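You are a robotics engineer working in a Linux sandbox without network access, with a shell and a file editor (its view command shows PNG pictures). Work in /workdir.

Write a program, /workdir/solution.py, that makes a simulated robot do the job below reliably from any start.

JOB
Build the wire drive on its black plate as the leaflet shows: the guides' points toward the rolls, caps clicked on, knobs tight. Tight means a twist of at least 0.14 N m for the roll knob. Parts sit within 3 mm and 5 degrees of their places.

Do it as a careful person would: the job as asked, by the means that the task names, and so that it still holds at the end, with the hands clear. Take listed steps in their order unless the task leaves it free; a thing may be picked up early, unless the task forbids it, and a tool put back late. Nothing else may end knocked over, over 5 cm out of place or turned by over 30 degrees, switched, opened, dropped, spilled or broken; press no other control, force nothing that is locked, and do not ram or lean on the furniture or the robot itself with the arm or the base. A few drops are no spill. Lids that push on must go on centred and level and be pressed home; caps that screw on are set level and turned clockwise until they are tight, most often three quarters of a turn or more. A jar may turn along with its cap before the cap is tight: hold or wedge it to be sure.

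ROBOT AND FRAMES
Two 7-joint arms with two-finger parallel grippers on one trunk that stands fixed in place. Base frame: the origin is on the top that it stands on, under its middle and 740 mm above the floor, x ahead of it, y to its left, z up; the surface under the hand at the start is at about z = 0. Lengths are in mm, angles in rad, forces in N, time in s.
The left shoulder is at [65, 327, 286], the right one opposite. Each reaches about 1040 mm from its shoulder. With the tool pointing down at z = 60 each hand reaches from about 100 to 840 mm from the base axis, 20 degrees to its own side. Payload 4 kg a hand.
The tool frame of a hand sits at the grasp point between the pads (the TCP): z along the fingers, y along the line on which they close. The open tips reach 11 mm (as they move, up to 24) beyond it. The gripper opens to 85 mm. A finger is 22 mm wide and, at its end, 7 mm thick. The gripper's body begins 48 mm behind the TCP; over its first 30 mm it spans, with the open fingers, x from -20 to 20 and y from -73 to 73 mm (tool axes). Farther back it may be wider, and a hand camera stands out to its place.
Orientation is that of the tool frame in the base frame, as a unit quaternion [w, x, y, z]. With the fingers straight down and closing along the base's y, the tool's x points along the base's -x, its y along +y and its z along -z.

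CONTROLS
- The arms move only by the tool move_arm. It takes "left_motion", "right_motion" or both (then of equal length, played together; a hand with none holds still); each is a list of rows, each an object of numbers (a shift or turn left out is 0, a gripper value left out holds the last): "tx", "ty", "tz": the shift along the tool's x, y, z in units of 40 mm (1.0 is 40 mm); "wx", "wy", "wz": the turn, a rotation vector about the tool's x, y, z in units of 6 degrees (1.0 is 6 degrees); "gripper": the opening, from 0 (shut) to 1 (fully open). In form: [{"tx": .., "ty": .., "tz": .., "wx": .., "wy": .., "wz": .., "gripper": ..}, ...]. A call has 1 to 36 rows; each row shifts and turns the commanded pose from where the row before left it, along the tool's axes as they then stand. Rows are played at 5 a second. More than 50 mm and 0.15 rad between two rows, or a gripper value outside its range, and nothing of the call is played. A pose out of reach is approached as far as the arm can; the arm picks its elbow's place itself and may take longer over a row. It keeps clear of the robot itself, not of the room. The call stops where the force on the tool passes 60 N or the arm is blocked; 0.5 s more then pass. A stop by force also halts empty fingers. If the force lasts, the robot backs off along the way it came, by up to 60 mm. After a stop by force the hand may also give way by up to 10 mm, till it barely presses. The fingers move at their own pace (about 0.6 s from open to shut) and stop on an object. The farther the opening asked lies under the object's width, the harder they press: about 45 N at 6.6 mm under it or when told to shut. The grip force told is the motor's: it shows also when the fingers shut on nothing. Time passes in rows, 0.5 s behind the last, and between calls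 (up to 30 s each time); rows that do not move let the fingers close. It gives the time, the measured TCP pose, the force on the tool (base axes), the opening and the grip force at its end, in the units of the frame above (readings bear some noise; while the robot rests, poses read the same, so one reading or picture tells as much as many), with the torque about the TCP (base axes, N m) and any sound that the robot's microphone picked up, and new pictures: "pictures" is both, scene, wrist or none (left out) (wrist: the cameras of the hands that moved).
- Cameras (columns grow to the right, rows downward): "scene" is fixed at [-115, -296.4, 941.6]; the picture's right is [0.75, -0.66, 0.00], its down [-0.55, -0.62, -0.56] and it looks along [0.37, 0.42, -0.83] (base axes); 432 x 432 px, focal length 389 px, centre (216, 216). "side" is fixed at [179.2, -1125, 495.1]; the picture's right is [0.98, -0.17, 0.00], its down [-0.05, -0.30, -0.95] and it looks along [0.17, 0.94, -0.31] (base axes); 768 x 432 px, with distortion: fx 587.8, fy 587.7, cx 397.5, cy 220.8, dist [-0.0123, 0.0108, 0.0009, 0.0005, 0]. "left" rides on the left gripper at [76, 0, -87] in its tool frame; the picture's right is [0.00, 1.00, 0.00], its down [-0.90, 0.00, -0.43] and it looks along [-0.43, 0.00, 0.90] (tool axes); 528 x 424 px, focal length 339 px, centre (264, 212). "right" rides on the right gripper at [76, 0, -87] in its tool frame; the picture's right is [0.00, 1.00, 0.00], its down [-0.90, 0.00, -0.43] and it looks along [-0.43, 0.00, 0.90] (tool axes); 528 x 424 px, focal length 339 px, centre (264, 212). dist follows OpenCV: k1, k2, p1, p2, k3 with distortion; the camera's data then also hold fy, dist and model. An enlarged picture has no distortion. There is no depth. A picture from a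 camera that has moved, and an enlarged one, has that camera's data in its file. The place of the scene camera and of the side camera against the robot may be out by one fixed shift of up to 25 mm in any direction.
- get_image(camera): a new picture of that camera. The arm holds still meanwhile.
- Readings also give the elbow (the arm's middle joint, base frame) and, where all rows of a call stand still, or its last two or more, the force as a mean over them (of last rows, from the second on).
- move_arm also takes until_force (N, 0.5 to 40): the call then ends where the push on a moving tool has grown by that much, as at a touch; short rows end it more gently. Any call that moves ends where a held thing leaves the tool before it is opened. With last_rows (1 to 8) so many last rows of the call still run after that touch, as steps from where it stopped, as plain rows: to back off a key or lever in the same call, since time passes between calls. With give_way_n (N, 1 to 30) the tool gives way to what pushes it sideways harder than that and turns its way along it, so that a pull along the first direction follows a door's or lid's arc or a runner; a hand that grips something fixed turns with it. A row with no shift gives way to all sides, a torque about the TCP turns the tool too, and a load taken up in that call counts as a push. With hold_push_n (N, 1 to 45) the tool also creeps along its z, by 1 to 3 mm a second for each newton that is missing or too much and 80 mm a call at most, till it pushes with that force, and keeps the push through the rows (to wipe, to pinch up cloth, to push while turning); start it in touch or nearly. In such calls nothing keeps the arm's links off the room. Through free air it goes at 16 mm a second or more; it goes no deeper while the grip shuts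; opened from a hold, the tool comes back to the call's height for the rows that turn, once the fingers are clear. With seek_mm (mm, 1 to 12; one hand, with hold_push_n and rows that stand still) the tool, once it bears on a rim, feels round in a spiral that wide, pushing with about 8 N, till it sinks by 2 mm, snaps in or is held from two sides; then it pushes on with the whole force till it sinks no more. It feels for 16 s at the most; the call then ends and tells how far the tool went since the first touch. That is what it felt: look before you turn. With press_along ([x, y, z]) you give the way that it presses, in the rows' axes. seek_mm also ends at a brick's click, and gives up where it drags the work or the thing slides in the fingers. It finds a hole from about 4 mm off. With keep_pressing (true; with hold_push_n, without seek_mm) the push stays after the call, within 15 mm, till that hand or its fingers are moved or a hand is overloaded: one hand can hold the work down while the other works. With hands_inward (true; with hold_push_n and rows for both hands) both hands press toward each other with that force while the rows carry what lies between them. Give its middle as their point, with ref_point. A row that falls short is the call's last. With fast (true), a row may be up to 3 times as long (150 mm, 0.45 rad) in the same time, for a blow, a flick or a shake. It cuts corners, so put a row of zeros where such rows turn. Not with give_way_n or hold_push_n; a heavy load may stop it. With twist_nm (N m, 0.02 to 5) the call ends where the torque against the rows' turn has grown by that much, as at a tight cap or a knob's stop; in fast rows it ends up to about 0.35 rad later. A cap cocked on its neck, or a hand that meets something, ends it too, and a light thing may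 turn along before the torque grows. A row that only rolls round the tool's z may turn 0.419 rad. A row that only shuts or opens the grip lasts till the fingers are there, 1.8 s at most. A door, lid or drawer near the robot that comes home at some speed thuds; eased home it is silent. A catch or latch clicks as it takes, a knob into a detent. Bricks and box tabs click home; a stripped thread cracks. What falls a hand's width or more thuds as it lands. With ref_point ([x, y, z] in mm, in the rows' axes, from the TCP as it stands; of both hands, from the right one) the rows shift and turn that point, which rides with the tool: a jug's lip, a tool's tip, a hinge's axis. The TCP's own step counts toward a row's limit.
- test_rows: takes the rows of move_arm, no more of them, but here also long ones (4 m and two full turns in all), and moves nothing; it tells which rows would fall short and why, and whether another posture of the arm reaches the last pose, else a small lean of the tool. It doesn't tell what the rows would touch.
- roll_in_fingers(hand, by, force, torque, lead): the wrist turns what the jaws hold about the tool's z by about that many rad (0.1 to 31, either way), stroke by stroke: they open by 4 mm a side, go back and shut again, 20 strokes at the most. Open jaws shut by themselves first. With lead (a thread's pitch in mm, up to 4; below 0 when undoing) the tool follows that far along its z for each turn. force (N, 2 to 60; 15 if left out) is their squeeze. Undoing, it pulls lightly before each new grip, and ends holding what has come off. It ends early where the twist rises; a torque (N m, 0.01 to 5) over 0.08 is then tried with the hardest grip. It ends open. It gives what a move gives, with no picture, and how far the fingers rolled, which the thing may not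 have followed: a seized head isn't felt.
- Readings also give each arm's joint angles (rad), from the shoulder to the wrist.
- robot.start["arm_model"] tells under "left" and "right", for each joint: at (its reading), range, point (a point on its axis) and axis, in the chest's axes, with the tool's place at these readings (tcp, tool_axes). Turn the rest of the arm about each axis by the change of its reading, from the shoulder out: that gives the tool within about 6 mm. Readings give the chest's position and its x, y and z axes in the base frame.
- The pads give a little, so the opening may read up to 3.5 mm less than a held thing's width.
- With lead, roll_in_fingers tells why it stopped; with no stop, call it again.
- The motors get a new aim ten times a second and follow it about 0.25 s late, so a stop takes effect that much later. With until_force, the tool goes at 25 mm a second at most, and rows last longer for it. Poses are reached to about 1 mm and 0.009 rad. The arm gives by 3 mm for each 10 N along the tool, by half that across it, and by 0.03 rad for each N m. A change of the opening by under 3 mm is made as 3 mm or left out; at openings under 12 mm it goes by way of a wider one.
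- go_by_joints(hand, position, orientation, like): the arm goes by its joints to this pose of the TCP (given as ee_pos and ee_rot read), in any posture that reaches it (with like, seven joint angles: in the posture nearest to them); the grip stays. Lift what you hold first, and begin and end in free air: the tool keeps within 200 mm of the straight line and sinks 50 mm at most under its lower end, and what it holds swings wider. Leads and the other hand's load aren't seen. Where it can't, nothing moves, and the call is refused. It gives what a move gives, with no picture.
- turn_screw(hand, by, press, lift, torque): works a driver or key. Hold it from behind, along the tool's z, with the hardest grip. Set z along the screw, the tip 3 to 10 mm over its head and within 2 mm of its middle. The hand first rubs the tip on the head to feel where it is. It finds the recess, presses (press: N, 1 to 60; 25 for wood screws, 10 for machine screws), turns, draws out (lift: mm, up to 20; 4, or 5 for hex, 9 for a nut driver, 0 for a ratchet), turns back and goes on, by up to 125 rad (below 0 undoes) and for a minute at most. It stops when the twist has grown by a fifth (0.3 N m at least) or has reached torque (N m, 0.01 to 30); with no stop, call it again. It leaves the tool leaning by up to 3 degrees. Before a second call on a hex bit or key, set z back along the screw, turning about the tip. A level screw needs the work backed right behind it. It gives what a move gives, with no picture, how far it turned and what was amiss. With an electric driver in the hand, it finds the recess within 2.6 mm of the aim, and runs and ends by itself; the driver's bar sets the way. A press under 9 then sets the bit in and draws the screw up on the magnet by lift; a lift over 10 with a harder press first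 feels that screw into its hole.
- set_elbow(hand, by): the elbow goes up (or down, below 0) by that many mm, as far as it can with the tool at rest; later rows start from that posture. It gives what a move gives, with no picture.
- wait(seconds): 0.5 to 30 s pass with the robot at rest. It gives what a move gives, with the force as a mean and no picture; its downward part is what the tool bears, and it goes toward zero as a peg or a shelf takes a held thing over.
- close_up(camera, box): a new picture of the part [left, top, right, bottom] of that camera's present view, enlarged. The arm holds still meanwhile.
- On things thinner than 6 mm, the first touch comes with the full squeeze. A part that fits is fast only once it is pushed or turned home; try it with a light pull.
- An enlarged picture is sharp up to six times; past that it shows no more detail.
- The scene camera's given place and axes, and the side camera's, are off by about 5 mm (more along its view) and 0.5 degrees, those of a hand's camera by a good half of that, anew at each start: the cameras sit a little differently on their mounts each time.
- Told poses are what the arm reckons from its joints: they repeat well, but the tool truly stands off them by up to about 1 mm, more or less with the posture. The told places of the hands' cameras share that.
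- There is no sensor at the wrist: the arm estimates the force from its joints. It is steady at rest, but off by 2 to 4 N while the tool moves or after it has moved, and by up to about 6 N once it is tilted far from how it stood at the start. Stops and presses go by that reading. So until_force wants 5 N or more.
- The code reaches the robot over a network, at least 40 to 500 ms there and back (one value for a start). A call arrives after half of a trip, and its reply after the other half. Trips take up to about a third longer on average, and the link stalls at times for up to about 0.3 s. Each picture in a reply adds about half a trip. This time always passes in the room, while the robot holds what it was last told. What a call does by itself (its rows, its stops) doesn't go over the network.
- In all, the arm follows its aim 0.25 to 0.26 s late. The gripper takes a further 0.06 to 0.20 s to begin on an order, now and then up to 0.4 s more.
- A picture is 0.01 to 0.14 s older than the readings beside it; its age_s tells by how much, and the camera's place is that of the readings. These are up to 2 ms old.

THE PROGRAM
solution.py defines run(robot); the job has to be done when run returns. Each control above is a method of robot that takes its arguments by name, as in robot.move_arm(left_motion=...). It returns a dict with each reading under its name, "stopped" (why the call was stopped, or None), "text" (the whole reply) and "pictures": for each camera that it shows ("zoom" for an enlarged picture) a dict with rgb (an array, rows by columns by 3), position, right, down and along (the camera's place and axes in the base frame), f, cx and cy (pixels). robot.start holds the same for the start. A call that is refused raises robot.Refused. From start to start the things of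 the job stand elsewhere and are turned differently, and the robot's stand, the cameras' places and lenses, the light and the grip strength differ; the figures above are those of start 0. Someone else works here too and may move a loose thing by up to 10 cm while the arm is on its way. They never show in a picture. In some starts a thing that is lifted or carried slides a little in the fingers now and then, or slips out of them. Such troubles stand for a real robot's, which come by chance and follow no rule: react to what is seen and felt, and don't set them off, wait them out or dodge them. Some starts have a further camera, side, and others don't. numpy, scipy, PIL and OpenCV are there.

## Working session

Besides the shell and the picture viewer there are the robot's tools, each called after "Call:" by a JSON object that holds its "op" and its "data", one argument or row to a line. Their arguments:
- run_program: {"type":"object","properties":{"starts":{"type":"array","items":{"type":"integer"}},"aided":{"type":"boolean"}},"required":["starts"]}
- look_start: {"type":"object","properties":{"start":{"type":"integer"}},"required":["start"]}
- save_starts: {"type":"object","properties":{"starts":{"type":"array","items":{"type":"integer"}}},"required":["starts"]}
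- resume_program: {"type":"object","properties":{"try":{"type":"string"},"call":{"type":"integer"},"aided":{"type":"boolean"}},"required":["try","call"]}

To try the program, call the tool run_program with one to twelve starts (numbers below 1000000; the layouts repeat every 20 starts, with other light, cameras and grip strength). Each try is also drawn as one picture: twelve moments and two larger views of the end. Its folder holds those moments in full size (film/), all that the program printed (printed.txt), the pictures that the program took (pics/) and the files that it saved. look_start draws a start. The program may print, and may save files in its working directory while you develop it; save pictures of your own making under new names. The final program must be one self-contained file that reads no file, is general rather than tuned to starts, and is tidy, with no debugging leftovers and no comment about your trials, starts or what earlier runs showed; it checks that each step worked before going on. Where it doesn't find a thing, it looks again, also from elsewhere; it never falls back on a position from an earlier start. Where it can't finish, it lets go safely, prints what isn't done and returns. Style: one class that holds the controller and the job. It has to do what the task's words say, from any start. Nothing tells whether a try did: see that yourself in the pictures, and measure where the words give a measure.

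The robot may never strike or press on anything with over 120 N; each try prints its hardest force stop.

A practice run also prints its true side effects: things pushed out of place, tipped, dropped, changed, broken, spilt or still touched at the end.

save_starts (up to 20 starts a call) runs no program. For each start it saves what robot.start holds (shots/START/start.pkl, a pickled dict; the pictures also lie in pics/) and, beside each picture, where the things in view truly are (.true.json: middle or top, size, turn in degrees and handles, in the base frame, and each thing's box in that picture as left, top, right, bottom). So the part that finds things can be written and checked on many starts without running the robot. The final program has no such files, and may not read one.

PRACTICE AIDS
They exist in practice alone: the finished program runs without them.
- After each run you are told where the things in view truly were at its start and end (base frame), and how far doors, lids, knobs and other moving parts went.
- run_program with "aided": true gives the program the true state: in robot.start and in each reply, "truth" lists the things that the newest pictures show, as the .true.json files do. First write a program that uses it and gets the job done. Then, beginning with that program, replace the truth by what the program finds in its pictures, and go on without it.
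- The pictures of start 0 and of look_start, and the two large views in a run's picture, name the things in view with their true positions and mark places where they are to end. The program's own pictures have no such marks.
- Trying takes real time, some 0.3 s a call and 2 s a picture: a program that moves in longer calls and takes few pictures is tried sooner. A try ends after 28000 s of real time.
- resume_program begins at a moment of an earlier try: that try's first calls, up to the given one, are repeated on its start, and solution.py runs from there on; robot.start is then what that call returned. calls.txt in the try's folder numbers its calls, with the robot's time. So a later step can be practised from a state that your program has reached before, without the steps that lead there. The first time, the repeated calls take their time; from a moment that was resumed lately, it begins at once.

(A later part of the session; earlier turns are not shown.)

```bash
cd /workdir; sed -n 1,345p src/c_job.py
```

```text
# ------------------------------------------------------------------ the job

class WireDriveBuilder:
    """The robot, what is known of the table, and the steps of the job.

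    A step that fails raises RuntimeError with the reason.
    """

    def __init__(self, robot):
        self.robot = robot
        self.reading = robot.start
        self.plate = self.leaflet = None  # frames (x, y, z, yaw)
        self.loose = []                   # the parts seen on the table
        self.duds = []                    # the spots where a closer look found no part
        self.sought = None                # the kind that has gone astray, and may lie any way up
        self.barred = []                  # (hand, pose) where taking a part or putting it down has failed
        self.built = []                   # the places that are filled
        self.hand = None                  # the hand at work; the other one is parked
        self.hold = None
        self.unsettled = None             # the place on which a part may have been left, not home
        self.sounds = ""                  # what was heard while the latest part went in
        self.mount = {hand: np.zeros(6) for hand in SIDES}
        self.camera = {}                  # each hand camera's axes in the tool's frame
        self.lever = {}                   # and its place from the TCP, in its own axes
        for hand in SIDES:
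            picture, (at, axes) = robot.start["pictures"][hand], self.tool(hand)
            self.camera[hand] = axes.T @ camera_axes(picture)
            self.lever[hand] = (picture["position"] - at) @ camera_axes(picture)

    # ---- readings

    def tool(self, hand=None):
        """The TCP and the tool's axes."""
        at, rotation = (self.reading[f"{hand or self.hand}_ee_{key}"] for key in ("pos", "rot"))
        return np.array(at, float), Rotation.from_quat(np.roll(rotation, -1)).as_matrix()

    def pose(self):
        """The working hand's pose; the last joint tells how its yaw is wound."""
        at, axes = self.tool()
        yaw = heading(axes[:, 1]) - 90
        pose = Pose(at, yaw, heading((turned("z", -yaw) @ -axes[:, 2])[[2, 0]]))
        winding = 180 - np.degrees(self.reading[self.hand + "_joint angles"][6])
        wound = heading(wrist_of(self.hand, pose)) + SIDES[self.hand] * winding
        return pose._replace(yaw=wound + wrapped(yaw - wound))

    def opening(self):
        return self.reading[self.hand + "_width"]

    # ---- room to move

    def fittings(self):
        """What stands on the plate, as upright cylinders (foot, radius, height): parts, bare shafts and sockets."""
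        for place in PLACES:
            foot, body = placed(self.plate, place.foot), KINDS[place.kind].body
            if place in self.built:
                yield from ((foot, *cylinder) for cylinder in body)
            elif place.foot[2] == 0:
                yield foot, body[0][0] + 3 if place.kind in GUIDES else 6, place.entry

    def distances(self, points, skip=None):
        """How far each point is from the nearest thing on the table."""
        things = list(self.fittings())
        for part in self.loose:
            kind = KINDS[part.name]
            bulk = 23 if part.name in GUIDES else 2 * kind.reach if part.rest.tilt else 0
            if part is not skip:
                things += [(part.spot, *cylinder) for cylinder in (*kind.body, (kind.reach, bulk))]
        posts = np.array([*ROBOT_POSTS, *((x, y, radius, z + top) for (x, y, z), radius, top in things)])
        aside = [np.hypot(points[:, :1] - posts[:, 0], points[:, 1:2] - posts[:, 1]) - posts[:, 2]]
        above = [points[:, 2:] - posts[:, 3]]
        local = (points - self.plate[:3]) @ turned("z", self.plate[3])
        aside.append((abs(local) - HOUSING[1])[:, :2].max(1, keepdims=True))
        above.append(local[:, 2:] - HOUSING[1][2])
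        radius, level, end = MOTOR
        aside.append(abs(local[:, 1:2]) - end + 60 * (local[:, 1:2] < 0))
        above.append(np.hypot(local[:, :1], np.maximum(local[:, 2:] - level, 0)) - radius)
        half, back, top = LEAFLET
        x, y, z = ((points - self.leaflet[:3]) @ turned("z", self.leaflet[3])).T[..., None]
        aside.append(np.maximum(abs(x) - half, y - 1.45 * back) - 3)
        above.append(np.maximum((z * back - y * top) / np.hypot(back, top), z - top) - 3)
        aside, above = np.hstack(aside), np.hstack(above)
        outside = np.hypot(np.maximum(aside, 0), np.maximum(above, 0))
        return (outside + np.minimum(np.maximum(aside, above), 0)).min(1)

    def room(self, poses, opening, skip=None, laden=False):
        """The least gap that the hand, and if laden its part, leaves at any of these poses."""
        balls = hand_balls(opening)
        if laden:
            reach = KINDS[self.hold.name].reach
            up = tool_axes(0, self.hold.lean)[2]
            rim = cylinder_corners(np.zeros(3), reach - 5, 0)[::2] @ tool_axes(0, self.hold.lean)
            balls = np.vstack([balls, np.c_[self.hold.foot + rim + 5 * up, np.full(len(rim), 5)]])
        centres = np.vstack([pose.at + balls[:, :3] @ tool_axes(pose.yaw, pose.lean).T for pose in poses])
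        behind_leaflet = self.leaflet[0] + 1.6 * LEAFLET[1] - centres[:, 0]
        gaps = np.min([self.distances(centres, skip), centres[:, 2] + 12, behind_leaflet], axis=0)
        return (gaps - np.tile(balls[:, 3], len(poses))).min()

    def slack(self, hand, pose):
        """How easily a hand gets down to this pose; below zero if it can't, or has failed there before."""
        if any(hand == failed and much_the_same(pose, other) for failed, other in self.barred):
            return -1.0
        return min(ease(hand, pose), ease(hand, raised(pose, HOVER)))

    # ---- moving

    def rows(self, path):
        """The rows of move_arm that lead along a path from where the hand is."""
        at, axes = self.tool()
        rows = []
        for pose in path:
            goal = tool_axes(pose.yaw, pose.lean)
            step = np.r_[(pose.at - at) @ axes / 40, Rotation.from_matrix(axes.T @ goal).as_rotvec(degrees=True) / 6]
            rows.append(dict(zip(("tx", "ty", "tz", "wx", "wy", "wz"), step.tolist())))
            at, axes = pose.at, goal
        return rows

    def play(self, rows, **options):
        self.reading = self.robot.move_arm(**{self.hand + "_motion": rows}, **options)
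        self.sounds += self.reading.get("heard") or ""

    def follow(self, path, **options):
        """Plays a path and lets the arm settle; tells whether it got to the end."""
        for first in range(0, len(path), 34):
            self.play(self.rows(path[first:first + 34]) + [{"tz": 0}] * 2, **options)
            if self.reading["stopped"] or "out of reach" in self.reading["text"]:
                break
        return bool(path) and not self.reading["stopped"] and np.linalg.norm(self.tool()[0] - path[-1].at) < 8

    def glide(self, goal, **options):
        return self.follow(in_steps([self.pose(), goal]), **options)

    def creep(self, pose, start, end):
        """Goes in short rows from one height over a pose to another; tells whether nothing was in the way."""
        count = min(int(abs(end - start) / 0.8), 34)
        return self.follow([raised(pose, z) for z in np.linspace(start, end, count + 1)[1:]], until_force=5)

    def set_opening(self, width):
        self.play([{"gripper": float(np.clip(width / 85, 0, 1))}])

    def raise_elbow(self):
        self.reading = self.robot.set_elbow(hand=self.hand, by=200)

    def by_joints(self, goal):
        """Goes by the joints and arrives with the elbow up; tells whether there was a way."""
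        side, azimuth = SIDES[self.hand], heading(wrist_of(self.hand, goal))
        like = np.radians([-side * azimuth, 10, 0, 95, 0, 75, 180 - side * (goal.yaw - azimuth)])
        orientation = np.roll(Rotation.from_matrix(tool_axes(goal.yaw, goal.lean)).as_quat(), 1)
        try:
            self.reading = self.robot.go_by_joints(hand=self.hand, position=goal.at.tolist(),
                                                   orientation=orientation.tolist(), like=like.tolist())
        except self.robot.Refused:
            return False
        return True

    def swing(self, goal):
        """Goes high over the table to above the goal; tells whether there was a way."""
        if self.pose().at[2] < HIGH - 20:
            self.glide(lifted(self.hand, self.pose(), HIGH))
        goal = lifted(self.hand, goal, HIGH)
        arrived = self.by_joints(goal)
        if arrived or self.leaflet is None:
            return arrived
        self.follow(self.way_to(PARKED[self.hand]))  # with the upper arm upright, the shoulder can untwist
        self.raise_elbow()
        self.by_joints(PARKED[self.hand])
        return self.by_joints(goal) or self.follow(self.way_to(goal))

    def way_to(self, goal):
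        """The plainest route to the goal that keeps well clear of things, else the clearest; empty if none is clear."""
        start = self.pose()
        room = partial(self.room, opening=self.opening(), laden=self.hold is not None)
        wanted = min(15, room([start]) - 1, room([goal]) - 1)
        best, most = [], min(wanted, 0) - 2
        for path in routes(self.hand, start, goal):
            gap = room(in_between([start, *path]))
            if gap > most:
                best, most = path, gap
            if gap >= wanted:
                break
        return best

    def travel(self, goal):
        """Takes the hand through free air to the goal; tells whether it got there."""
        across = turned("z", heading(wrist_of(self.hand, self.pose())))[:, 1]
        if self.pose().at[2] > HIGH - 20:
            self.swing(goal)
        elif abs(across @ (self.reading[self.hand + "_elbow"] - SHOULDER[self.hand])) > 90:
            self.raise_elbow()
        way = self.way_to(goal)
        if self.follow(way):
            return True
        if way and self.reading["stopped"]:
            return False
        self.swing(goal)
        return self.follow(self.way_to(goal))

    def park(self):
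        return self.swing(PARKED[self.hand])

    def use(self, hand):
        if hand != self.hand and not self.park():
            raise RuntimeError(f"the {self.hand} hand can't get out of the way")
        self.hand = hand

    # ---- looking

    def view_of(self, picture):
        """A picture with its camera's corrected place and a mask of the fingers."""
        at, tool = self.tool()
        axes = camera_axes(picture)
        view = SimpleNamespace(rgb=picture["rgb"], origin=at + axes @ self.lever[self.hand], axes=axes,
                               f=picture["f"], centre=np.array([picture["cx"], picture["cy"]], float))
        view = remounted(view, self.mount[self.hand])
        view.fingers = shadow_of(view, *(solid @ tool.T + at for solid in finger_solids(self.opening() - 1.5)))
        return view

    def look(self):
        """A picture of the hand's camera; what it shows goes into the list of loose parts."""
        view = self.view_of(self.robot.get_image(camera=self.hand)["pictures"][self.hand])
        view.fingers = grown(view.fingers, 2 if self.mount[self.hand].any() else 14)
        if self.hold:
            at, axes = self.tool()
            view.fingers |= shadow_of(view, held_corners(self.hold, 3) @ axes.T + at)
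        view.colours = colour_masks(view)
        if self.leaflet is not None:
            self.take_stock(view)
        return view

    def zoom(self, view, point, span):
        """An enlarged picture, about span mm high, round this point of the present view."""
        size = np.array(view.rgb.shape[1::-1], float)
        half = size / np.clip(size[1] / (span * scale_at(view, point)), 1.2, 6) / 2
        middle = np.clip(project(view, point), half, size - half)
        box = np.r_[middle - half, middle + half].tolist()
        return self.view_of(self.robot.close_up(camera=self.hand, box=box)["pictures"]["zoom"])

    def view_pose(self, point, distance, yaw, lean):
        """The hand's pose that has this point straight ahead of its camera."""
        ahead = self.camera[self.hand] @ (self.lever[self.hand] + [0, 0, distance])
        return Pose(point - tool_axes(yaw, lean) @ ahead, yaw, lean)

    def hidden_in(self, view):
        """Mask of the pixels in which the work, the leaflet or the robot hides the table."""
        half, back, top = LEAFLET
        radius, level, end = MOTOR
        motor = cylinder_corners(np.array([0, level, 0]), radius, end)[:, [0, 2, 1]]
        leaflet = [(x, y, z) for x in (-half, half) for y, z in ((0, 0), (back, top), (1.4 * back, 0))]
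        solids = [placed(self.plate, box_corners(*HOUSING) * 1.02), placed(self.plate, motor),
                  placed(self.leaflet, leaflet)]
        for place in self.built:
            kind = KINDS[place.kind]
            solids.append(cylinder_corners(placed(self.plate, place.foot), kind.reach, kind.body[-1][1]))
        for x, y, radius, top in ROBOT_POSTS:
            solids.append(cylinder_corners(np.array([x, y, 0]), radius, min(top, view.origin[2] - 40)))
        hidden = view.fingers | grown(shadow_of(view, *solids), 2)
        hidden[[0, -1]] = hidden[:, [0, -1]] = True
        return hidden

    def take_stock(self, view):
        """Drops from the list the parts that a view shows to be gone, and adds those that it shows."""
        view.hidden = self.hidden_in(view)
        for part in list(self.loose):
            outline = outline_of(view, part.name, part.spot)
            if outline.any() and not view.hidden[outline].any():
                zone = grown(outline, min(part.error * scale_at(view, part.spot), 30))
                if (view.hidden | ~view.colours.table)[zone].sum() < 0.2 * outline.sum():
                    self.forget(part)
        for name, foot, score in loose_parts(view, self.sought):
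            misled = score < 0.75 and any(np.linalg.norm(foot - spot) < 25 for spot in self.duds)
            if misled or not (-70 < foot[0] < 760 and abs(foot[1]) < 720):
                continue
            error = 0.012 * np.linalg.norm(foot - view.origin) / score ** 3
            part = next((p for p in self.loose if np.linalg.norm(p.spot - foot) < 28), None)
            if part is None:
                part = new_part(name, foot, error)
                self.loose.append(part)
            elif error < part.error or np.linalg.norm(part.spot - foot) > error + part.error + 4:
                part.spot, part.error = foot, error
            part.votes[name] += 1 / error
            part.name = part.votes.most_common(1)[0][0]

    def forget(self, part):
        """Drops a part from the list, with whatever else is listed on its spot."""
        self.loose = [other for other in self.loose if np.linalg.norm(other.spot - part.spot) > 20]

    def note(self, part):
        self.forget(part)
        self.loose.append(part)

    def scan(self, x, y, yaw):
        """A picture from high above this spot."""
        self.swing(self.view_pose(np.array([x, y, 0.0]), 460, yaw, 25))
        self.play([{"gripper": 1}] * 2)
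        return self.look()

    def survey(self):
        """Finds the plate, the leaflet and the parts, and learns how the cameras sit."""
        for self.hand in SIDES:
            self.glide(raised(self.pose(), 70))
            self.park()
        views = {hand: [] for hand in SIDES}
        for spots in SCANS:
            for hand, side in reversed(SIDES.items()):
                self.use(hand)
                views[hand] += [self.scan(x, side * y, side * yaw) for x, y, yaw in spots]
            self.plate = find_plate(sum(views.values(), []))
            if self.plate is not None:
                break
        else:
            raise RuntimeError("the plate is nowhere to be seen")
        self.leaflet = find_leaflet(sum(views.values(), []), self.plate)
        for hand in SIDES:
            self.use(hand)
            self.calibrate()
        self.loose = []
        for hand in SIDES:
            for view in views[hand]:
                self.take_stock(remounted(view, self.mount[hand]))

    def circle_plate(self):
        """Pictures of the plate from all sides."""
        views = []
        for yaw in yaws_for(self.hand, self.plate[:3], 90, self.plate[3] + 45)[::SIDES[self.hand]]:
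            aside = 40 if len(views) % 2 else -40
            pose = Pose(self.plate[:3] + turned("z", yaw) @ [12, aside, 160], yaw, 0.0)
            if ease(self.hand, pose) > 0 and self.travel(pose):
                self.reading = self.robot.wait(seconds=0.5)
                views.append(self.look())
        if len(views) < 2:
            raise RuntimeError(f"the {self.hand} hand can't get round the plate")
        return views

    def calibrate(self):
        """Sees the plate from all sides, which tells its place apart from the camera's mount."""
        views = self.circle_plate()
        spread = [10, 10, 0, 5, 0, 0, 3, 3, 3, 0.01, 0.01, 0.01]
        state, share = fit_edges(views, plate_edges, self.plate, spread, (9, 6, 4, 2.5, 1.5, 1), 0.2)
        if share < 0.45:
            raise RuntimeError("the plate doesn't look as it should")
        self.plate, self.mount[self.hand] = state[:4], state[6:]

    # ---- picking up
```

```bash
cd /workdir; sed -n 345,745p src/c_job.py
```

```text
    def in_sight(self, part, hand, pose):
        """Whether nothing stands between a part and the camera of a hand at this pose."""
        eye = pose.at + tool_axes(pose.yaw, pose.lean) @ self.camera[hand] @ self.lever[hand]
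        rim = part.spot + KINDS[part.name].reach * unit((eye - part.spot) * [1, 1, 0])
        return self.distances(np.linspace(rim, eye, 16)[1:8], part).min() > 0

    def grip_at(self, part, hand, yaw, lean):
        """The grip on a part from this side, or None; where room is short, it opens less and takes it higher up."""
        kind, (tilt, twist), options = KINDS[part.name], attitude(part, yaw), []
        width, heights = kind.width + 2 * (part.name in GUIDES and abs(wrapped(twist, 180)) > 45), kind.tips
        if part.rest.tilt and part.name not in GUIDES:
            radius, top = max(kind.body, key=lambda cylinder: cylinder[0] ** 2 * cylinder[1])
            width, heights = 2 * radius, [top / 2 - 6] * 2
        for tips, play in zip(heights, (10, 5)):
            pose = grip_pose(on_axis(part, tips + 6) - 6 * UP, width, yaw, lean)
            slack = self.slack(hand, pose)
            if slack < 0:
                break
            room = self.room([raised(pose, z) for z in (0, 15, 35, HOVER)], width + play, part)
            merit = 7 * min(room, 2.5) + min(room, 9) + min(slack, 60) / 15 - 1.2 * (10 - play) - part.error / 10
            merit -= np.linalg.norm(wrist_of(hand, pose)[:2]) / 400 + 8 * (lean != 0) + 3 * (lean < 0) + abs(lean) / 5
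            merit -= min(abs(yaw - self.pose().yaw), 60) / 60 if hand == self.hand else 1
            merit -= abs(wrapped(lean - tilt) - np.clip(wrapped(lean - tilt), *STEEPEST))
            merit -= 4 * (part.yaw is None and not self.in_sight(part, hand, raised(pose, HOVER)))
            if room > -2:
                options.append(Grip(merit, part, hand, pose, width, width + play))
            if room > 2.5:
                break
        return best_of(options)

    def grip_on(self, part, hands=SIDES):
        """The best grip on a part, or None; the hand leans only where it has to."""
        step, first, best = 15, 0, None
        if part.name in GUIDES and part.yaw is not None:
            step, first = 180 if part.rest.tilt else 90, part.yaw
        elif part.rest.tilt % 180:
            step, first = 180, part.yaw
        for lean in LEANS:
            best = best_of([best] + [self.grip_at(part, hand, yaw, lean) for hand in hands
                                     for yaw in yaws_for(hand, part.spot, step, first)])
            if best and best.merit > 19:
                break
        return best

    def inspect(self, part):
        """Measures the part under the hand; tells whether there is one."""
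        part.error = max(part.error, 15)
        view = self.look()
        close = self.zoom(view, part.spot + KINDS[part.name].body[-1][1] / 2 * UP, 2 * KINDS[part.name].reach + 22)
        found = identify(close, part.name, part.spot)
        self.forget(part)
        if found is None:
            self.duds.append(part.spot)
            return False
        part.name, pose, part.rest = found
        part.spot, part.yaw = np.r_[pose[:2], part.spot[2]], pose[3]
        part.votes, part.error = Counter({part.name: 10}), 0.5
        self.note(part)
        return True

    def best_grip(self, name):
        """The best grip on a part of this kind: on the plate, on the table, or one that may have been misnamed."""
        named = [part for part in self.loose if part.name == name]
        alike = [part for part in self.loose if part.yaw is None and KINDS[part.name].colour == KINDS[name].colour]
        in_the_way = [part for part in named if part.spot[2] > PLATE_TOP / 2]
        return next(filter(None, (best_of(map(self.grip_on, parts)) for parts in (in_the_way, named, alike))), None)

    def approach(self, grip):
        """Brings the open hand over the part."""
        self.use(grip.hand)
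        if abs(self.opening() - grip.opening) > 3:
            self.set_opening(grip.opening)
        if not self.travel(raised(grip.pose, HOVER)):
            self.barred.append((grip.hand, grip.pose))
            raise RuntimeError(f"the {grip.hand} hand can't get to the {grip.part.name} that way")

    def pick(self, name, plan):
        """Takes a part of this kind after a close look; if that is in vain, the next look is from another side."""
        self.approach(plan)
        part = plan.part
        if not self.inspect(part):
            self.barred.append((plan.hand, plan.pose))
            raise RuntimeError(f"the {name} isn't where it was seen")
        if part.name != name:
            raise RuntimeError(f"what was taken for a {name} is a {part.name}")
        grip = (not part.rest.tilt and self.grip_on(part, [self.hand])) or self.grip_on(part)
        if grip is None:
            self.barred.append((plan.hand, plan.pose))
            self.note(new_part(name, part.spot, 6.0))
            raise RuntimeError(f"there is no room round the {name}")
        if not self.grasp(grip):
            self.barred.append((grip.hand, grip.pose))
            raise RuntimeError(f"the fingers missed the {name}")

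    def grasp(self, grip):
        """Grips a part that has been measured, and lifts it; tells whether the fingers found it."""
        part = grip.part
        self.approach(grip)
        self.forget(part)
        if not self.glide(grip.pose, until_force=12):
            self.barred.append((grip.hand, grip.pose))
        else:
            self.set_opening(0)
            collar = 2 * bool(part.rest.tilt)  # a part that lies may be caught where it is wider
            if -3.5 < self.opening() - grip.width < 2 + collar:
                (at, axes), (tilt, twist) = self.tool(), attitude(part, grip.pose.yaw)
                foot = (on_axis(part, 0) - at) @ axes * [1, 0, 1]
                self.hold = Hold(part.name, foot, wrapped(self.pose().lean - tilt), twist, self.opening())
        if not self.hold:
            self.set_opening(grip.opening)
        self.glide(raised(grip.pose, HOVER))
        if self.hold:
            self.check_hold()
        return self.hold is not None

    def look_round(self):
        """Looks over the table round the hand, from as high as it comes on the spot."""
        at = self.pose().at
        poses = [self.view_pose(at * [1, 1, 0], 340, yaw, 25) for yaw in yaws_for(self.hand, at, 30)]
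        poses = [pose for pose in poses if ease(self.hand, pose) > 20 and self.room([pose], self.opening()) > 25]
        if poses and self.travel(min(poses, key=lambda pose: abs(pose.yaw - self.pose().yaw))):
            self.look()

    def search_plate(self, name):
        """Looks on and round the plate for a part that may have fallen there."""
        self.set_opening(85)
        views = self.circle_plate()
        for view in views:
            view.fingers |= shadow_of(view, *(cylinder_corners(*cylinder) for cylinder in self.fittings()))
        spot = find_on_plate(views, name, self.plate)
        if spot is not None:
            self.note(new_part(name, spot, 2.0))

    def search(self, name):
        """Looks over the table again, the second time afresh, until a part of this kind can be gripped."""
        self.sought = name
        for afresh in (False, True):
            if afresh:
                self.loose, self.duds = [], []
                self.search_plate(name)
            for spots, hand in itertools.product(SCANS, sorted(SIDES, key=lambda hand: hand != self.hand)):
                for x, y, yaw in spots:
                    self.use(hand)
                    self.scan(x, SIDES[hand] * y, SIDES[hand] * yaw)
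                    if grip := self.best_grip(name):
                        return grip
        self.barred = []
        return self.best_grip(name)

    # ---- carrying

    def check_hold(self):
        """Fails if the opening shows that the part has left the fingers."""
        if abs(self.opening() - self.hold.width) > 4:
            name = self.hold.name
            self.release()
            raise RuntimeError(f"the {name} slipped out of the fingers")

    def carry(self, pose, height):
        """Brings the held part to this height over a pose."""
        arrived = self.travel(raised(pose, height))
        self.check_hold()
        if not arrived:
            self.barred.append((self.hand, pose))
            raise RuntimeError(f"the hand can't get there with the {self.hold.name}")

    def measure_hold(self, view):
        """Finds where the part sits in the fingers now; tells whether it showed clearly."""
        hold, (at, axes), upright = self.hold, self.tool(), tool_axes(0, 0)
        radius, height = KINDS[hold.name].body[-1]
        middle = hold.foot + 0.6 * height * tool_axes(0, hold.lean)[2]
        span = 2 * radius + 24 + height * abs(np.sin(np.radians(hold.lean)))
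        close = reframed(self.zoom(view, at + axes @ middle, span), at, axes @ upright)
        pose, share = measure_held(close, hold.name, np.r_[upright @ hold.foot, hold.twist, 0, -hold.lean])
        if share > 0.5:
            self.hold = hold._replace(foot=upright @ pose[:3], lean=-pose[5], twist=pose[3])
        return share > 0.5

    def release(self):
        self.set_opening(self.hold.width + 8)
        self.hold = None

    def free_spot(self):
        """The nearest spot for the held part, and the pose, where the hand can take it again even if it topples."""
        hold, now = self.hold, self.pose()
        spots = np.array([(x, y, 0.0) for x in range(140, 540, 20) for y in range(-480, 500, 20)])
        spots = spots[self.distances(spots + 5 * UP) > KINDS[hold.name].reach + 28]
        spots = spots[self.distances(spots + 100 * UP) > 75]
        spots = spots[abs(np.linalg.norm((spots - SHOULDER[self.hand])[:, :2], axis=1) - 445) < 155]
        costs = np.linalg.norm(spots - now.at, axis=1)
        for _, failed in self.barred:
            costs += 500 * (np.linalg.norm((spots - failed.at)[:, :2], axis=1) < 45)
        ways = [(cost + abs(yaw - now.yaw), spot, yaw) for cost, spot in zip(costs, spots)
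                for yaw in yaws_for(self.hand, spot, 30)]
        for _, spot, yaw in sorted(ways, key=lambda way: way[0]):
            pose = landing_pose(hold, spot, yaw)
            retake = grip_pose(spot, hold.width, yaw, np.clip(3 * (pose.lean - hold.lean), -30, 46))
            cramped = abs(pose.lean) > 40 and np.linalg.norm(wrist_of(self.hand, pose)) < 400
            if not cramped and min(self.slack(self.hand, pose), self.slack(self.hand, retake)) > 25:
                over = raised(pose, HOVER)
                if self.room([pose, over, retake], hold.width + 8) > 8 and self.way_to(over):
                    return spot, pose
        raise RuntimeError(f"there is no free spot for the {hold.name}")

    def put_down(self):
        """Stands the held part on the table."""
        spot, pose = self.free_spot()
        self.carry(pose, HOVER)
        self.measure_hold(self.look())
        spot, pose = self.free_spot()
        self.carry(pose, HOVER)
        self.glide(raised(pose, 25))
        self.glide(raised(pose, -14), until_force=6)
        self.loose.append(new_part(self.hold.name, spot, 3 + abs(self.hold.lean - pose.lean) / 4))
        self.release()
        self.glide(raised(pose, HOVER))

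    # ---- fitting

    def seats(self, place):
        """The hand's poses that have the held part home in its place, the best one first."""
        foot, period = placed(self.plate, place.foot), KINDS[place.kind].period
        first = self.plate[3] + (place.facing - self.hold.twist if period else 0)
        options = []
        for yaw in yaws_for(self.hand, foot, period or 15, first):
            pose = carry_pose(self.hold, foot, yaw)
            slack = self.slack(self.hand, pose)
            room = self.room([raised(pose, z) for z in (0, 10, 25)], self.hold.width + 8)
            if slack > 0 and room > 0:
                options.append((min(room, 5) + min(slack, 80) / 20 - abs(yaw - self.pose().yaw) / 150, pose))
        return [pose for _, pose in sorted(options, key=lambda option: -option[0])]

    def locate_plate(self, view):
        """The plate's frame as this very view has it."""
        state, share = fit_edges([view], plate_edges, self.plate, [1, 1, 0, 0.3], (2, 1.2, 0.9), 0.2)
        return state[:4] if share > 0.35 else self.plate

    def line_up(self, place):
        """Brings the held part over its place and looks at both; gives the hand's pose for home."""
        seats = self.seats(place)
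        if not seats:
            raise RuntimeError(f"the hand can't reach the place of the {place.name}")
        self.carry(seats[0], 58 - place.foot[2])
        view = self.look()
        if not self.measure_hold(view) or abs(self.hold.lean) > UPRIGHT:
            raise RuntimeError(f"the {place.kind} sits askew in the fingers")
        plate, yaw = self.locate_plate(view), seats[0].yaw
        if KINDS[place.kind].period:
            yaw += wrapped(plate[3] + place.facing - self.hold.twist - yaw, KINDS[place.kind].period)
        return carry_pose(self.hold, placed(plate, place.foot), yaw)

    def push_home(self, home, place):
        """Lowers the part gently, helps it where it sticks and presses it down; tells whether it went in."""
        entry = place.entry - place.foot[2]
        down = home.at[2] + 4 + (THREAD if place.kind == "knob" else 0)
        for gap in (8, 3):
            self.glide(raised(home, entry + gap))
        self.check_hold()
        self.sounds = ""
        self.creep(home, entry + 3, -1)
        for feeling_round in ({}, {"seek_mm": 2.5}):
            if self.pose().at[2] > down:
                self.play([{"tz": 0}] * 4, hold_push_n=8, **feeling_round)
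        if self.pose().at[2] > down:
            self.rock()
        if self.pose().at[2] < down:
            self.play([{"tz": 0}] * 8, hold_push_n={"cap": 18, "knob": 6}.get(place.kind, 12))
        self.check_hold()
        return self.pose().at[2] < down

    def rock(self):
        """Rocks the part to and fro about its middle under a light push, which frees it where it has wedged."""
        middle = self.hold.foot + KINDS[self.hold.name].body[-1][1] / 2 * tool_axes(0, self.hold.lean)[2]
        rows = [{"wy": 0.2 * way} for way in [1] * 6 + [-1] * 12 + [1] * 6 + [0] * 3]
        self.play(rows, hold_push_n=8, ref_point=middle.tolist())

    def click_on(self):
        """Presses the cap harder if it hasn't clicked yet; tells whether it is fast, by ear or by a light pull."""
        if "snap" not in self.sounds:
            self.play([{"tz": 0}] * 8, hold_push_n=36)
        return "snap" in self.sounds or not self.creep(self.pose(), 0, 6)

    def roll(self, way):
        """Turns the knob one way until that ends by itself; gives the turns made, or 0 if there was no end."""
        turns = 0.0
        for _ in range(6):
            self.reading = self.robot.roll_in_fingers(hand=self.hand, by=25 * way, torque=TIGHT, lead=PITCH * way)
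            turns += abs(self.reading.get("fingers rolled", 0)) / (2 * np.pi)
            if self.reading["stopped"]:
                return turns
        return 0.0

    def screw_down(self):
        """Tells whether the knob came tight at the end of its thread; if not, it is taken off again."""
        if self.roll(1) * PITCH > 0.75 * THREAD:
            return True
        self.roll(-1)
        return False

    def confirm(self, place):
        """Tells whether the part is seen home in its place, from where the hand is or else from another side."""
        foot, (radius, height) = placed(self.plate, place.foot), KINDS[place.kind].body[-1]
        facing = self.plate[3] + place.facing
        others = [Pose(foot + 100 * UP, self.pose().yaw + turn, 0.0) for turn in (70, -70, 140, -140)]
        for pose in [None] + [pose for pose in others if ease(self.hand, pose) > 0][:2]:
            if pose is None or self.travel(pose):
                close = self.zoom(self.look(), foot + 0.6 * height * UP, 2 * radius + 30)
                seen, share = measure_at_home(close, place.kind, foot, facing)
                if share > 0.6 and np.linalg.norm(seen[:3] - foot) < 2.5:
                    return abs(seen[3] - facing) < 2.5
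        return False

    def fit(self, place):
        """Puts the held part into its place."""
        home = self.line_up(place)
        fasten = {"cap": self.click_on, "knob": self.screw_down}.get(place.kind)
        self.unsettled = place
        went_in = self.push_home(home, place) and (fasten is None or fasten())
        if went_in:
            self.release()
        self.glide(self.pose()._replace(at=home.at + (62 - place.foot[2]) * UP))
        if not went_in:
            self.check_hold()
            raise RuntimeError(f"the {place.kind} doesn't go in")
        if fasten is None and not self.confirm(place):
            raise RuntimeError(f"the {place.kind} doesn't sit as it should")
        self.built.append(place)
        self.unsettled = None

    def clear(self, place):
        """Feels for a part that was left on this place, and puts it back on the table."""
        part = new_part(place.kind, placed(self.plate, place.foot), 3.0, self.plate[3] + place.facing)
        for _ in range(3):
            if grip := self.grip_on(part, [self.hand]):
                with suppress(RuntimeError):
                    self.grasp(grip)
            if self.hold:
                self.put_down()
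                return

    def recover(self, name):
        """Clears up after a step that failed: the part goes back on the table, or is looked for."""
        place, self.unsettled, self.sought = self.unsettled, None, name
        if not self.glide(lifted(self.hand, self.pose(), 165)):
            self.park()
        if self.hold:
            self.put_down()
            self.barred.append((self.hand, raised(self.pose(), -HOVER)))  # the next grip is from another side
        else:
            self.look_round()
        if place:
            self.clear(place)
        wanted = sum(other.kind == name and other not in self.built for other in PLACES)
        if sum(part.name == name for part in self.loose) < wanted:
            self.search_plate(name)

    def install(self, place):
        """Fetches and fits one part, starting over where something goes wrong; tells whether it is in."""
        self.sought = None
        for _ in range(20):
            try:
                if not self.hold:
                    grip = self.best_grip(place.kind) or self.search(place.kind)
                    if grip is None:
                        print(f"No {place.kind} is to be seen within reach.")
                        return False
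                    self.pick(place.kind, grip)
                if abs(self.hold.lean) > UPRIGHT:
                    self.sought = place.kind
                    self.put_down()
                else:
                    self.fit(place)
                    return True
            except (RuntimeError, self.robot.Refused) as trouble:
                print(f"Starting over with the {place.name}: {trouble}.")
                with suppress(RuntimeError, self.robot.Refused):
                    self.recover(place.kind)
        return False

    def build(self):
        """Does the whole job, and ends with both hands empty and parked."""
        try:
            self.survey()
            for place in PLACES:
                if not self.install(place):
                    break
        except (RuntimeError, self.robot.Refused) as trouble:
            print(f"Stopped: {trouble}.")
        if self.hold:
            self.glide(raised(self.pose(), -self.pose().at[2]), until_force=6)
            self.release()
        if len(self.built) < len(PLACES):
            print("Not fitted:", ", ".join(place.name for place in PLACES if place not in self.built))
        self.park()


def run(robot):
    WireDriveBuilder(robot).build()
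```

```bash
cd /workdir; cat src/a_head.py; cat /tmp/sub.py; cat dev/build.sh
```

```text
"""Builds the wire drive on its plate, in the order of the leaflet.

The hand cameras find the plate, the leaflet and the loose parts. Each part is
looked at closely, gripped, measured again in the fingers above its place and
pushed home. Lengths are in mm and angles in degrees unless noted.
"""
import itertools
from collections import Counter, namedtuple
from contextlib import suppress
from functools import partial
from types import SimpleNamespace

import cv2
import numpy as np
from scipy import ndimage
from scipy.linalg import null_space
from scipy.spatial import ConvexHull
from scipy.spatial.transform import Rotation

# ------------------------------------------------------------------ the kit

# body: the upright cylinders (radius, top) that make up a part's outline;
# reach: the radius it takes up on the table; width: what the fingers close on
# (for a guide, across its flat sides); tips: the fingertips' height over its foot,
# as a rule and where room is short; period: the turn after which it fits again,
# 0 if it fits at any.
Kind = namedtuple("Kind", "colour body reach width tips period")
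KINDS = {
    "drive gear": Kind("brass", ((26.5, 10), (11, 24)), 27, 21.8, (12.5, 16), 90),
    "roll gear": Kind("grey", ((20.5, 10), (11, 24)), 21, 21.8, (12.5, 16), 0),
    "plain roll": Kind("orange", ((20, 13),), 20, 40, (3.5, 5.5), 0),
    "grooved roll": Kind("green", ((20, 13),), 20, 40, (3.5, 3.5), 0),
    "inlet guide": Kind("blue", ((10, 42),), 26, 16, (27, 34), 360),
    "middle guide": Kind("white", ((7.7, 42),), 20, 12, (27, 34), 180),
    "outlet guide": Kind("red", ((10, 42),), 26, 16, (27, 34), 360),
    "cap": Kind("yellow", ((13.5, 15),), 14, 27, (4, 6), 0),
    "knob": Kind("grey", ((14, 3), (12.5, 28)), 14, 25, (17, 20), 0),
}
BORES = {"roll gear": 6.8, "plain roll": 11.8, "grooved roll": 11.8, "cap": 4.3, "knob": 3.3}  # their radii
SQUARE = ((5.75, -5.75), (5.75, 5.75), (-5.75, 5.75), (-5.75, -5.75))  # the drive gear's bore
# A guide is a block with brass cones along its x, 17 mm over its foot: (x, radius) at each cone's two ends.
POINT_AND_SOCKET = (((9, 3.25), (14, 3.25)), ((16, 3), (25, 1.1)), ((-9, 6), (-19, 6)))
TWO_POINTS = (((7, 3), (12, 3)), ((12, 3), (19, 1.1)), ((-7, 3), (-12, 3)), ((-12, 3), (-19, 1.1)))
GUIDES = {"inlet guide": POINT_AND_SOCKET, "middle guide": TWO_POINTS, "outlet guide": POINT_AND_SOCKET}
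THREAD, PITCH = 5.5, 1.0  # how far a knob is screwed down, and how far for each turn
TIGHT = 0.22              # N m; the job asks for 0.14 at least

# The plate's frame: origin in the middle of its top, x along the arrow, y toward
# the motor. A place gives the part's foot when it is home, the height at which
# it first meets the plate, and for a guide the way that its point faces.
Place = namedtuple("Place", "name kind foot entry facing")
PLATE_TOP = 50.0
FRONT, BACK, WIRE, SHAFT = -2.45, 38.5, 18.0, -33.8
PLACES = (
    Place("drive gear", "drive gear", (0, SHAFT, 0), 33, 0),
    Place("front left gear", "roll gear", (-35, FRONT, 0), 36, 0),
    Place("front right gear", "roll gear", (35, FRONT, 0), 36, 0),
    Place("back left gear", "roll gear", (-35, BACK, 0), 33, 0),
    Place("back right gear", "roll gear", (35, BACK, 0), 33, 0),
    Place("left plain roll", "plain roll", (-35, BACK, 10), 24, 0),
    Place("right plain roll", "plain roll", (35, BACK, 10), 24, 0),
    Place("left grooved roll", "grooved roll", (-35, FRONT, 10), 24, 0),
    Place("right grooved roll", "grooved roll", (35, FRONT, 10), 24, 0),
    Place("inlet guide", "inlet guide", (-74.9, WIRE, 0), 14, 0),
    Place("middle guide", "middle guide", (0, WIRE, 0), 14, 0),
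    Place("outlet guide", "outlet guide", (74.9, WIRE, 0), 14, 180),
    Place("left cap", "cap", (-35, BACK, 24), 33, 0),
    Place("right cap", "cap", (35, BACK, 24), 33, 0),
    Place("drive gear's cap", "cap", (0, SHAFT, 24), 33, 0),
    Place("left knob", "knob", (-35, FRONT, 24), 36, 0),
    Place("right knob", "knob", (35, FRONT, 24), 36, 0),
)
ARROW = ((80.1, -51.9), (65.75, -45.75), (65.75, -50.35), (39.9, -50.35),
         (39.9, -53.45), (65.75, -53.45), (65.75, -58.05))
HOUSING = ((-101, -71, -50), (101, 71, 0.5))
MOTOR = (15.5, -22.0, 117.0)     # a cylinder along y: its radius, the z of its axis, the y of its end
LEAFLET = (210.0, 139.0, 266.0)  # half its width; how far back and up its top edge is

# ---------------------------------------------------------------- the robot

SIDES = {"left": 1, "right": -1}
SHOULDER = {hand: np.array([60.0, 330.0 * side, 285.7]) for hand, side in SIDES.items()}
UPPER_ARM, FOREARM, WRIST_TO_TCP = 421.0, 314.0, 309.5
# The robot's own feet and a parked upper arm over each shoulder, as upright cylinders (x, y, radius, top).
ROBOT_POSTS = ((60, 330, 58, 760), (60, -330, 58, 760), (0, 0, 50, 330), (52, 0, 32, 105))
# Rounds of spots (x, y on a hand's own side, yaw) from above which the table is searched.
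SCANS = (((300, 450, 180), (520, 380, 135), (400, 0, 90), (250, 130, 90)),
         ((150, 520, 150), (450, 500, 100), (560, 200, 200), (330, 200, 220), (120, 100, 30)))
HOVER = 70.0  # a hand looks at a part from this far above its grip
LEANS = (0, 12, 22, 30, 38, -12, -22, -30, -38, 46, -46)  # the leans at which a hand may grip
STEEPEST = (-50.0, 70.0)  # a part is put down by a hand that leans no more than this
UPRIGHT = 6.0  # a part is fitted by a hand that leans no more than this
HIGH = 345.0  # at this height a hand is clear of everything on the table
UP = np.array([0.0, 0.0, 1.0])

# A hand's pose: the TCP, the turn about the vertical (unwrapped, so that it tells
# the wrist's winding) and the lean about the line on which the fingers close.
Pose = namedtuple("Pose", "at yaw lean")
PARKED = {hand: Pose(np.array([250.0, 540.0 * side, HIGH]), 180.0 * side, 0.0) for hand, side in SIDES.items()}

# How a part rests on the table, in the frame of its yaw: its tilt about y, its twist
# about its own axis, and where its foot is.
Rest = namedtuple("Rest", "tilt twist foot")
STANDING = Rest(0.0, 0.0, np.zeros(3))

# A way to take a part: how good it is, the hand and its pose, the width that the
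# fingers close on and their opening before that.
Grip = namedtuple("Grip", "merit part hand pose width opening")

# A part in the fingers: its foot in the tool's frame, the hand's lean at which it
# stands upright, its yaw less the hand's, and the opening that it keeps.
Hold = namedtuple("Hold", "name foot lean twist width")


def turned(axis, degrees):
    """The matrix of a turn about x, y or z."""
    c, s = np.cos(np.radians(degrees)), np.sin(np.radians(degrees))
    return np.array({"x": [[1, 0, 0], [0, c, -s], [0, s, c]],
                     "y": [[c, 0, s], [0, 1, 0], [-s, 0, c]],
                     "z": [[c, -s, 0], [s, c, 0], [0, 0, 1]]}[axis], float)


def tool_axes(yaw, lean):
    """The axes of a hand that points down; its camera is on the side that faces away from the yaw."""
    return turned("z", yaw) @ turned("y", lean + 180)


def wrapped(degrees, period=360):
    return (degrees + period / 2) % period - period / 2


def heading(vector):
    return np.degrees(np.arctan2(vector[1], vector[0]))


def unit(vectors):
    return vectors / (np.linalg.norm(vectors, axis=-1, keepdims=True) + 1e-12)


def tip_reach(opening):
    """How far the fingertips stand beyond the TCP."""
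    return 24.0 - 13.0 * ((opening - 10.0) / 75.0) ** 2


def finger_balls(opening, side):
    """Balls (x, y, z, radius) that fill one finger, in the tool's frame."""
    y, z = opening / 2, tip_reach(opening)
    balls = [(x, y + 3.8, z - d, 3.8) for x in (-7.2, 0, 7.2) for d in (3.8, 12, 22, 33)]
    balls += [(x, y + 8, z - d, 5.5) for x in (-3, 3) for d in (12, 22, 32)]
    balls += [(0, y + 16, z - 52, 18), (0, 53, -66, 20), (0, 20, -70, 22)]
    return np.array(balls, float) * [1, side, 1, 1]


def hand_balls(opening):
    """Balls that fill the whole hand with its cameras, up to the wrist."""
    body = [(0, 0, z, 46) for z in range(-120, -340, -40)]
    body += [(84, 0, -102, 26), (55, 0, -116, 18), (-44, 0, -116, 30),
             (58, -28, -164, 28), (58, 28, -164, 28)]
    return np.vstack([finger_balls(opening, 1), finger_balls(opening, -1), body])


def finger_solids(opening):
    """The corners of boxes that cover both fingers, in the tool's frame."""
    y, z = opening / 2, tip_reach(opening)
    boxes = [box_corners((-11.5, y, z - 40), (11.5, y + 8.5, z + 0.5)),
             box_corners((-9, y + 4, z - 50), (9, y + 15, z - 5)),
             box_corners((-14, y + 2, z - 64), (14, y + 26, z - 42)),
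             np.vstack([box_corners((-18, y + 1, z - 62), (18, y + 28, z - 52)),
                        box_corners((-18, min(y, 4), -80), (18, 72, -66))])]
    return [box * [1, side, 1] for box in boxes for side in (1, -1)]


def box_corners(low, high):
    return np.array(list(itertools.product(*zip(low, high))), float)


def cylinder_corners(foot, radius, top):
    angles = np.linspace(0, 2 * np.pi, 16, endpoint=False)
    return foot + np.array([(radius * np.cos(a), radius * np.sin(a), z) for a in angles for z in (0, top)])


def placed(frame, points):
    """Points of an upright frame (x, y, z, yaw) in the base frame."""
    return np.asarray(points, float) @ turned("z", frame[3]).T + frame[:3]


def new_part(name, spot, error, yaw=None):
    """A part on the table; its yaw is None until it has been measured."""
    return SimpleNamespace(name=name, votes=Counter({name: 0.1}), spot=spot, error=error, yaw=yaw, rest=STANDING)


def on_axis(part, height):
    """The point of a part's own axis at this height over its foot."""
    return placed(np.r_[part.spot, part.yaw or 0], part.rest.foot + height * turned("y", part.rest.tilt)[:, 2])


def attitude(part, yaw):
    """A part's tilt and twist as a hand at this yaw has them."""
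    turn = 0 if part.yaw is None else part.yaw - yaw
    axis = turned("z", turn) @ turned("y", part.rest.tilt)[:, 2]
    return heading(axis[[2, 0]]), part.rest.twist + turn


def fallen_rests(name):
    """The ways in which a guide can lie: on a flat side, on its head, or propped up by its brass."""
    half = KINDS[name].width / 2
    profile = [(side * (half + 1), z) for side in (-1, 1) for z in (-21, 21)]
    profile += [(x, side * radius - 4) for _, (x, radius) in GUIDES[name] for side in (-1, 1)]
    ways = [(90, 90, half), (90, 270, half)]
    ways += [(heading([-z, x]), 0, -offset) for x, z, offset in ConvexHull(profile).equations if z > -0.999]
    return [Rest(tilt, twist, height * UP - 21 * turned("y", tilt)[:, 2]) for tilt, twist, height in ways]


def leaning_rest(name, tilt):
    """How a round part rests at this tilt, with its middle over its spot."""
    body, axes = KINDS[name].body, turned("y", tilt)
    lowest = min((cylinder_corners(np.zeros(3), *cylinder) @ axes[2]).min() for cylinder in body)
    return Rest(tilt, 0.0, np.array([-body[-1][1] / 2 * axes[0, 2], 0, -lowest]))


def raised(pose, by):
    return pose._replace(at=pose.at + by * UP)


def wrist_of(hand, pose):
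    """The middle of the wrist, from the shoulder."""
    return pose.at - WRIST_TO_TCP * tool_axes(pose.yaw, pose.lean)[:, 2] - SHOULDER[hand]


def ease(hand, pose):
    """How far a pose lies within the ranges of the elbow (mm), the shoulder and the wrist (half degrees)."""
    wrist = wrist_of(hand, pose)
    span, winding = np.linalg.norm(wrist), SIDES[hand] * (pose.yaw - heading(wrist))
    droop = np.arccos(np.clip((span ** 2 + FOREARM ** 2 - UPPER_ARM ** 2) / (2 * span * FOREARM), -1, 1))
    forearm = turned("z", heading(wrist)) @ turned("y", np.degrees(droop - np.arcsin(wrist[2] / span)))[:, 0]
    bend = np.degrees(np.arccos(np.clip(forearm @ tool_axes(pose.yaw, pose.lean)[:, 2], -1, 1)))
    turns = min(108 + SIDES[hand] * heading(wrist), winding - 25, 335 - winding, 114 - bend)
    return min(span - 255, 720 - span, 2 * turns)


def yaws_for(hand, point, step, first=0.0):
    """The yaws, step apart, that a wrist over this point can be wound to."""
    middle = heading(point - SHOULDER[hand]) + 180 * SIDES[hand]
    return [yaw for yaw in first % step + np.arange(-720, 720, step) if abs(yaw - middle) < 175]


def in_steps(poses):
    """The poses after the first, with as many between them as the rows' limits ask for."""
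    path = []
    for a, b in zip(poses, poses[1:]):
        size = max(np.linalg.norm(b.at - a.at) / 40, np.hypot(b.yaw - a.yaw, b.lean - a.lean) / 7.5)
        count = int(np.ceil(size - 1e-3))
        path += [Pose(*(p + (q - p) * (k + 1) / count for p, q in zip(a, b))) for k in range(count)]
    return path or [poses[-1]]


def in_between(poses):
    """The poses, with two more between each pair."""
    return [Pose(*(p + (q - p) * k / 3 for p, q in zip(a, b))) for a, b in zip(poses, poses[1:]) for k in (1, 2, 3)]


def lifted(hand, pose, height):
    """The pose raised to at least this height, away from the other arm and drawn in to stay within reach."""
    pose = raised(pose, max(0.0, height - pose.at[2]))
    apart = (pose.at - SHOULDER[hand] * [1, -1, 1]) * [1, 1, 0]
    pose = pose._replace(at=pose.at + max(0.55 * pose.at[2] - np.linalg.norm(apart), 0) * unit(apart))
    wrist = wrist_of(hand, pose)
    excess = np.hypot(*wrist[:2]) - np.sqrt(max(722 ** 2 - wrist[2] ** 2, 0))
    return pose._replace(at=pose.at - max(excess, 0) * unit(wrist * [1, 1, 0]))


def route(hand, start, goal, height):
    """A way up to this height, round the shoulder and down to the goal."""
    ends = []
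    for pose in (start, goal):
        wrist = wrist_of(hand, lifted(hand, pose, height))
        ends.append(np.array([np.hypot(*wrist[:2]), heading(wrist), wrist[2], pose.yaw, pose.lean]))
    change = abs(ends[1] - ends[0])
    sweep = np.radians(change[1]) * max(ends[0][0], ends[1][0])
    count = int(max(np.linalg.norm([change[0], sweep, change[2]]) / 38, np.hypot(*change[3:]) / 7.4)) + 2
    crossing = []
    for radius, azimuth, z, yaw, lean in np.linspace(*ends, count):
        wrist = SHOULDER[hand] + turned("z", azimuth) @ [radius, 0, z]
        crossing.append(Pose(wrist + WRIST_TO_TCP * tool_axes(yaw, lean)[:, 2], yaw, lean))
    return in_steps([start, *crossing, goal])


def routes(hand, start, goal):
    """Ways to the goal, the plainest first: round the shoulder or straight, then with less lean on the way."""
    heights, least = (0, 130, 165, 210, 270, HIGH), min(ease(hand, start), ease(hand, goal), 0) - 5
    yield from (route(hand, start, goal, height) for height in heights[:-1])
    for share, height in itertools.product((1, 0.5, 0), heights):
        up, down = (lifted(hand, pose, height) for pose in (start, goal))
        first, last = (lifted(hand, pose._replace(lean=share * pose.lean), height) for pose in (start, goal))
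        for crossing in ([], route(hand, first, last, height)):
            path = in_steps([start, up, first, *crossing, last, down, goal])
            if min(ease(hand, pose) for pose in path) > least:
                yield path
    yield route(hand, start, goal, HIGH)


def grip_pose(tips, width, yaw, lean):
    """The hand's pose with its fingertips closed on this point; leaning, it uses the lower corner of its pads."""
    aside = -np.clip(lean / 3, -5, 5)
    tips = tips + (max(2 - tips[2], 0) + (11 - abs(aside)) * abs(np.sin(np.radians(lean)))) * UP
    return Pose(tips - tool_axes(yaw, lean) @ [aside, 0, tip_reach(width)], yaw, lean)


def held_corners(hold, margin=0.0):
    """The corners of a cylinder round the held part, in the tool's frame."""
    kind = KINDS[hold.name]
    corners = cylinder_corners(-margin * UP, kind.reach + margin, kind.body[-1][1] + 2 * margin)
    return corners @ tool_axes(0, hold.lean) + hold.foot


def carry_pose(hold, foot, yaw):
    """The hand's pose, at this yaw, that has the held part upright on this spot."""
    return Pose(foot - tool_axes(yaw, hold.lean) @ hold.foot, yaw, hold.lean)


def landing_pose(hold, spot, yaw):
    """The hand's pose that has the held part as nearly upright as it can, and it or the hand just on the table."""
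    lean, balls = np.clip(hold.lean, *STEEPEST), hand_balls(hold.width)
    part, centres = (points @ tool_axes(yaw, lean).T for points in (held_corners(hold), balls[:, :3]))
    return Pose(spot - [*part.mean(0)[:2], min(*part[:, 2], *(centres[:, 2] - balls[:, 3]))], yaw, lean)


def much_the_same(pose, other):
    near = np.linalg.norm(other.at - pose.at) < 30
    return near and abs(other.yaw - pose.yaw) < 40 and abs(other.lean - pose.lean) < 15


def best_of(grips):
    return max(filter(None, grips), key=lambda grip: grip.merit, default=None)
def sub(f,a,b,n=1):
    s=open(f).read(); assert s.count(a)==n,(f,a,s.count(a)); open(f,'w').write(s.replace(a,b))
A,B,C='/workdir/src/a_head.py','/workdir/src/b_vision.py','/workdir/src/c_job.py'
#!/bin/bash
# dev/build.sh [final | extra-file]
cd /workdir
cat src/a_head.py src/b_vision.py src/c_job.py > solution.py
if [ "$1" != final ]; then cat dev/harness.py $1 >> solution.py; fi
python3 -m py_compile solution.py && wc -l solution.py
```

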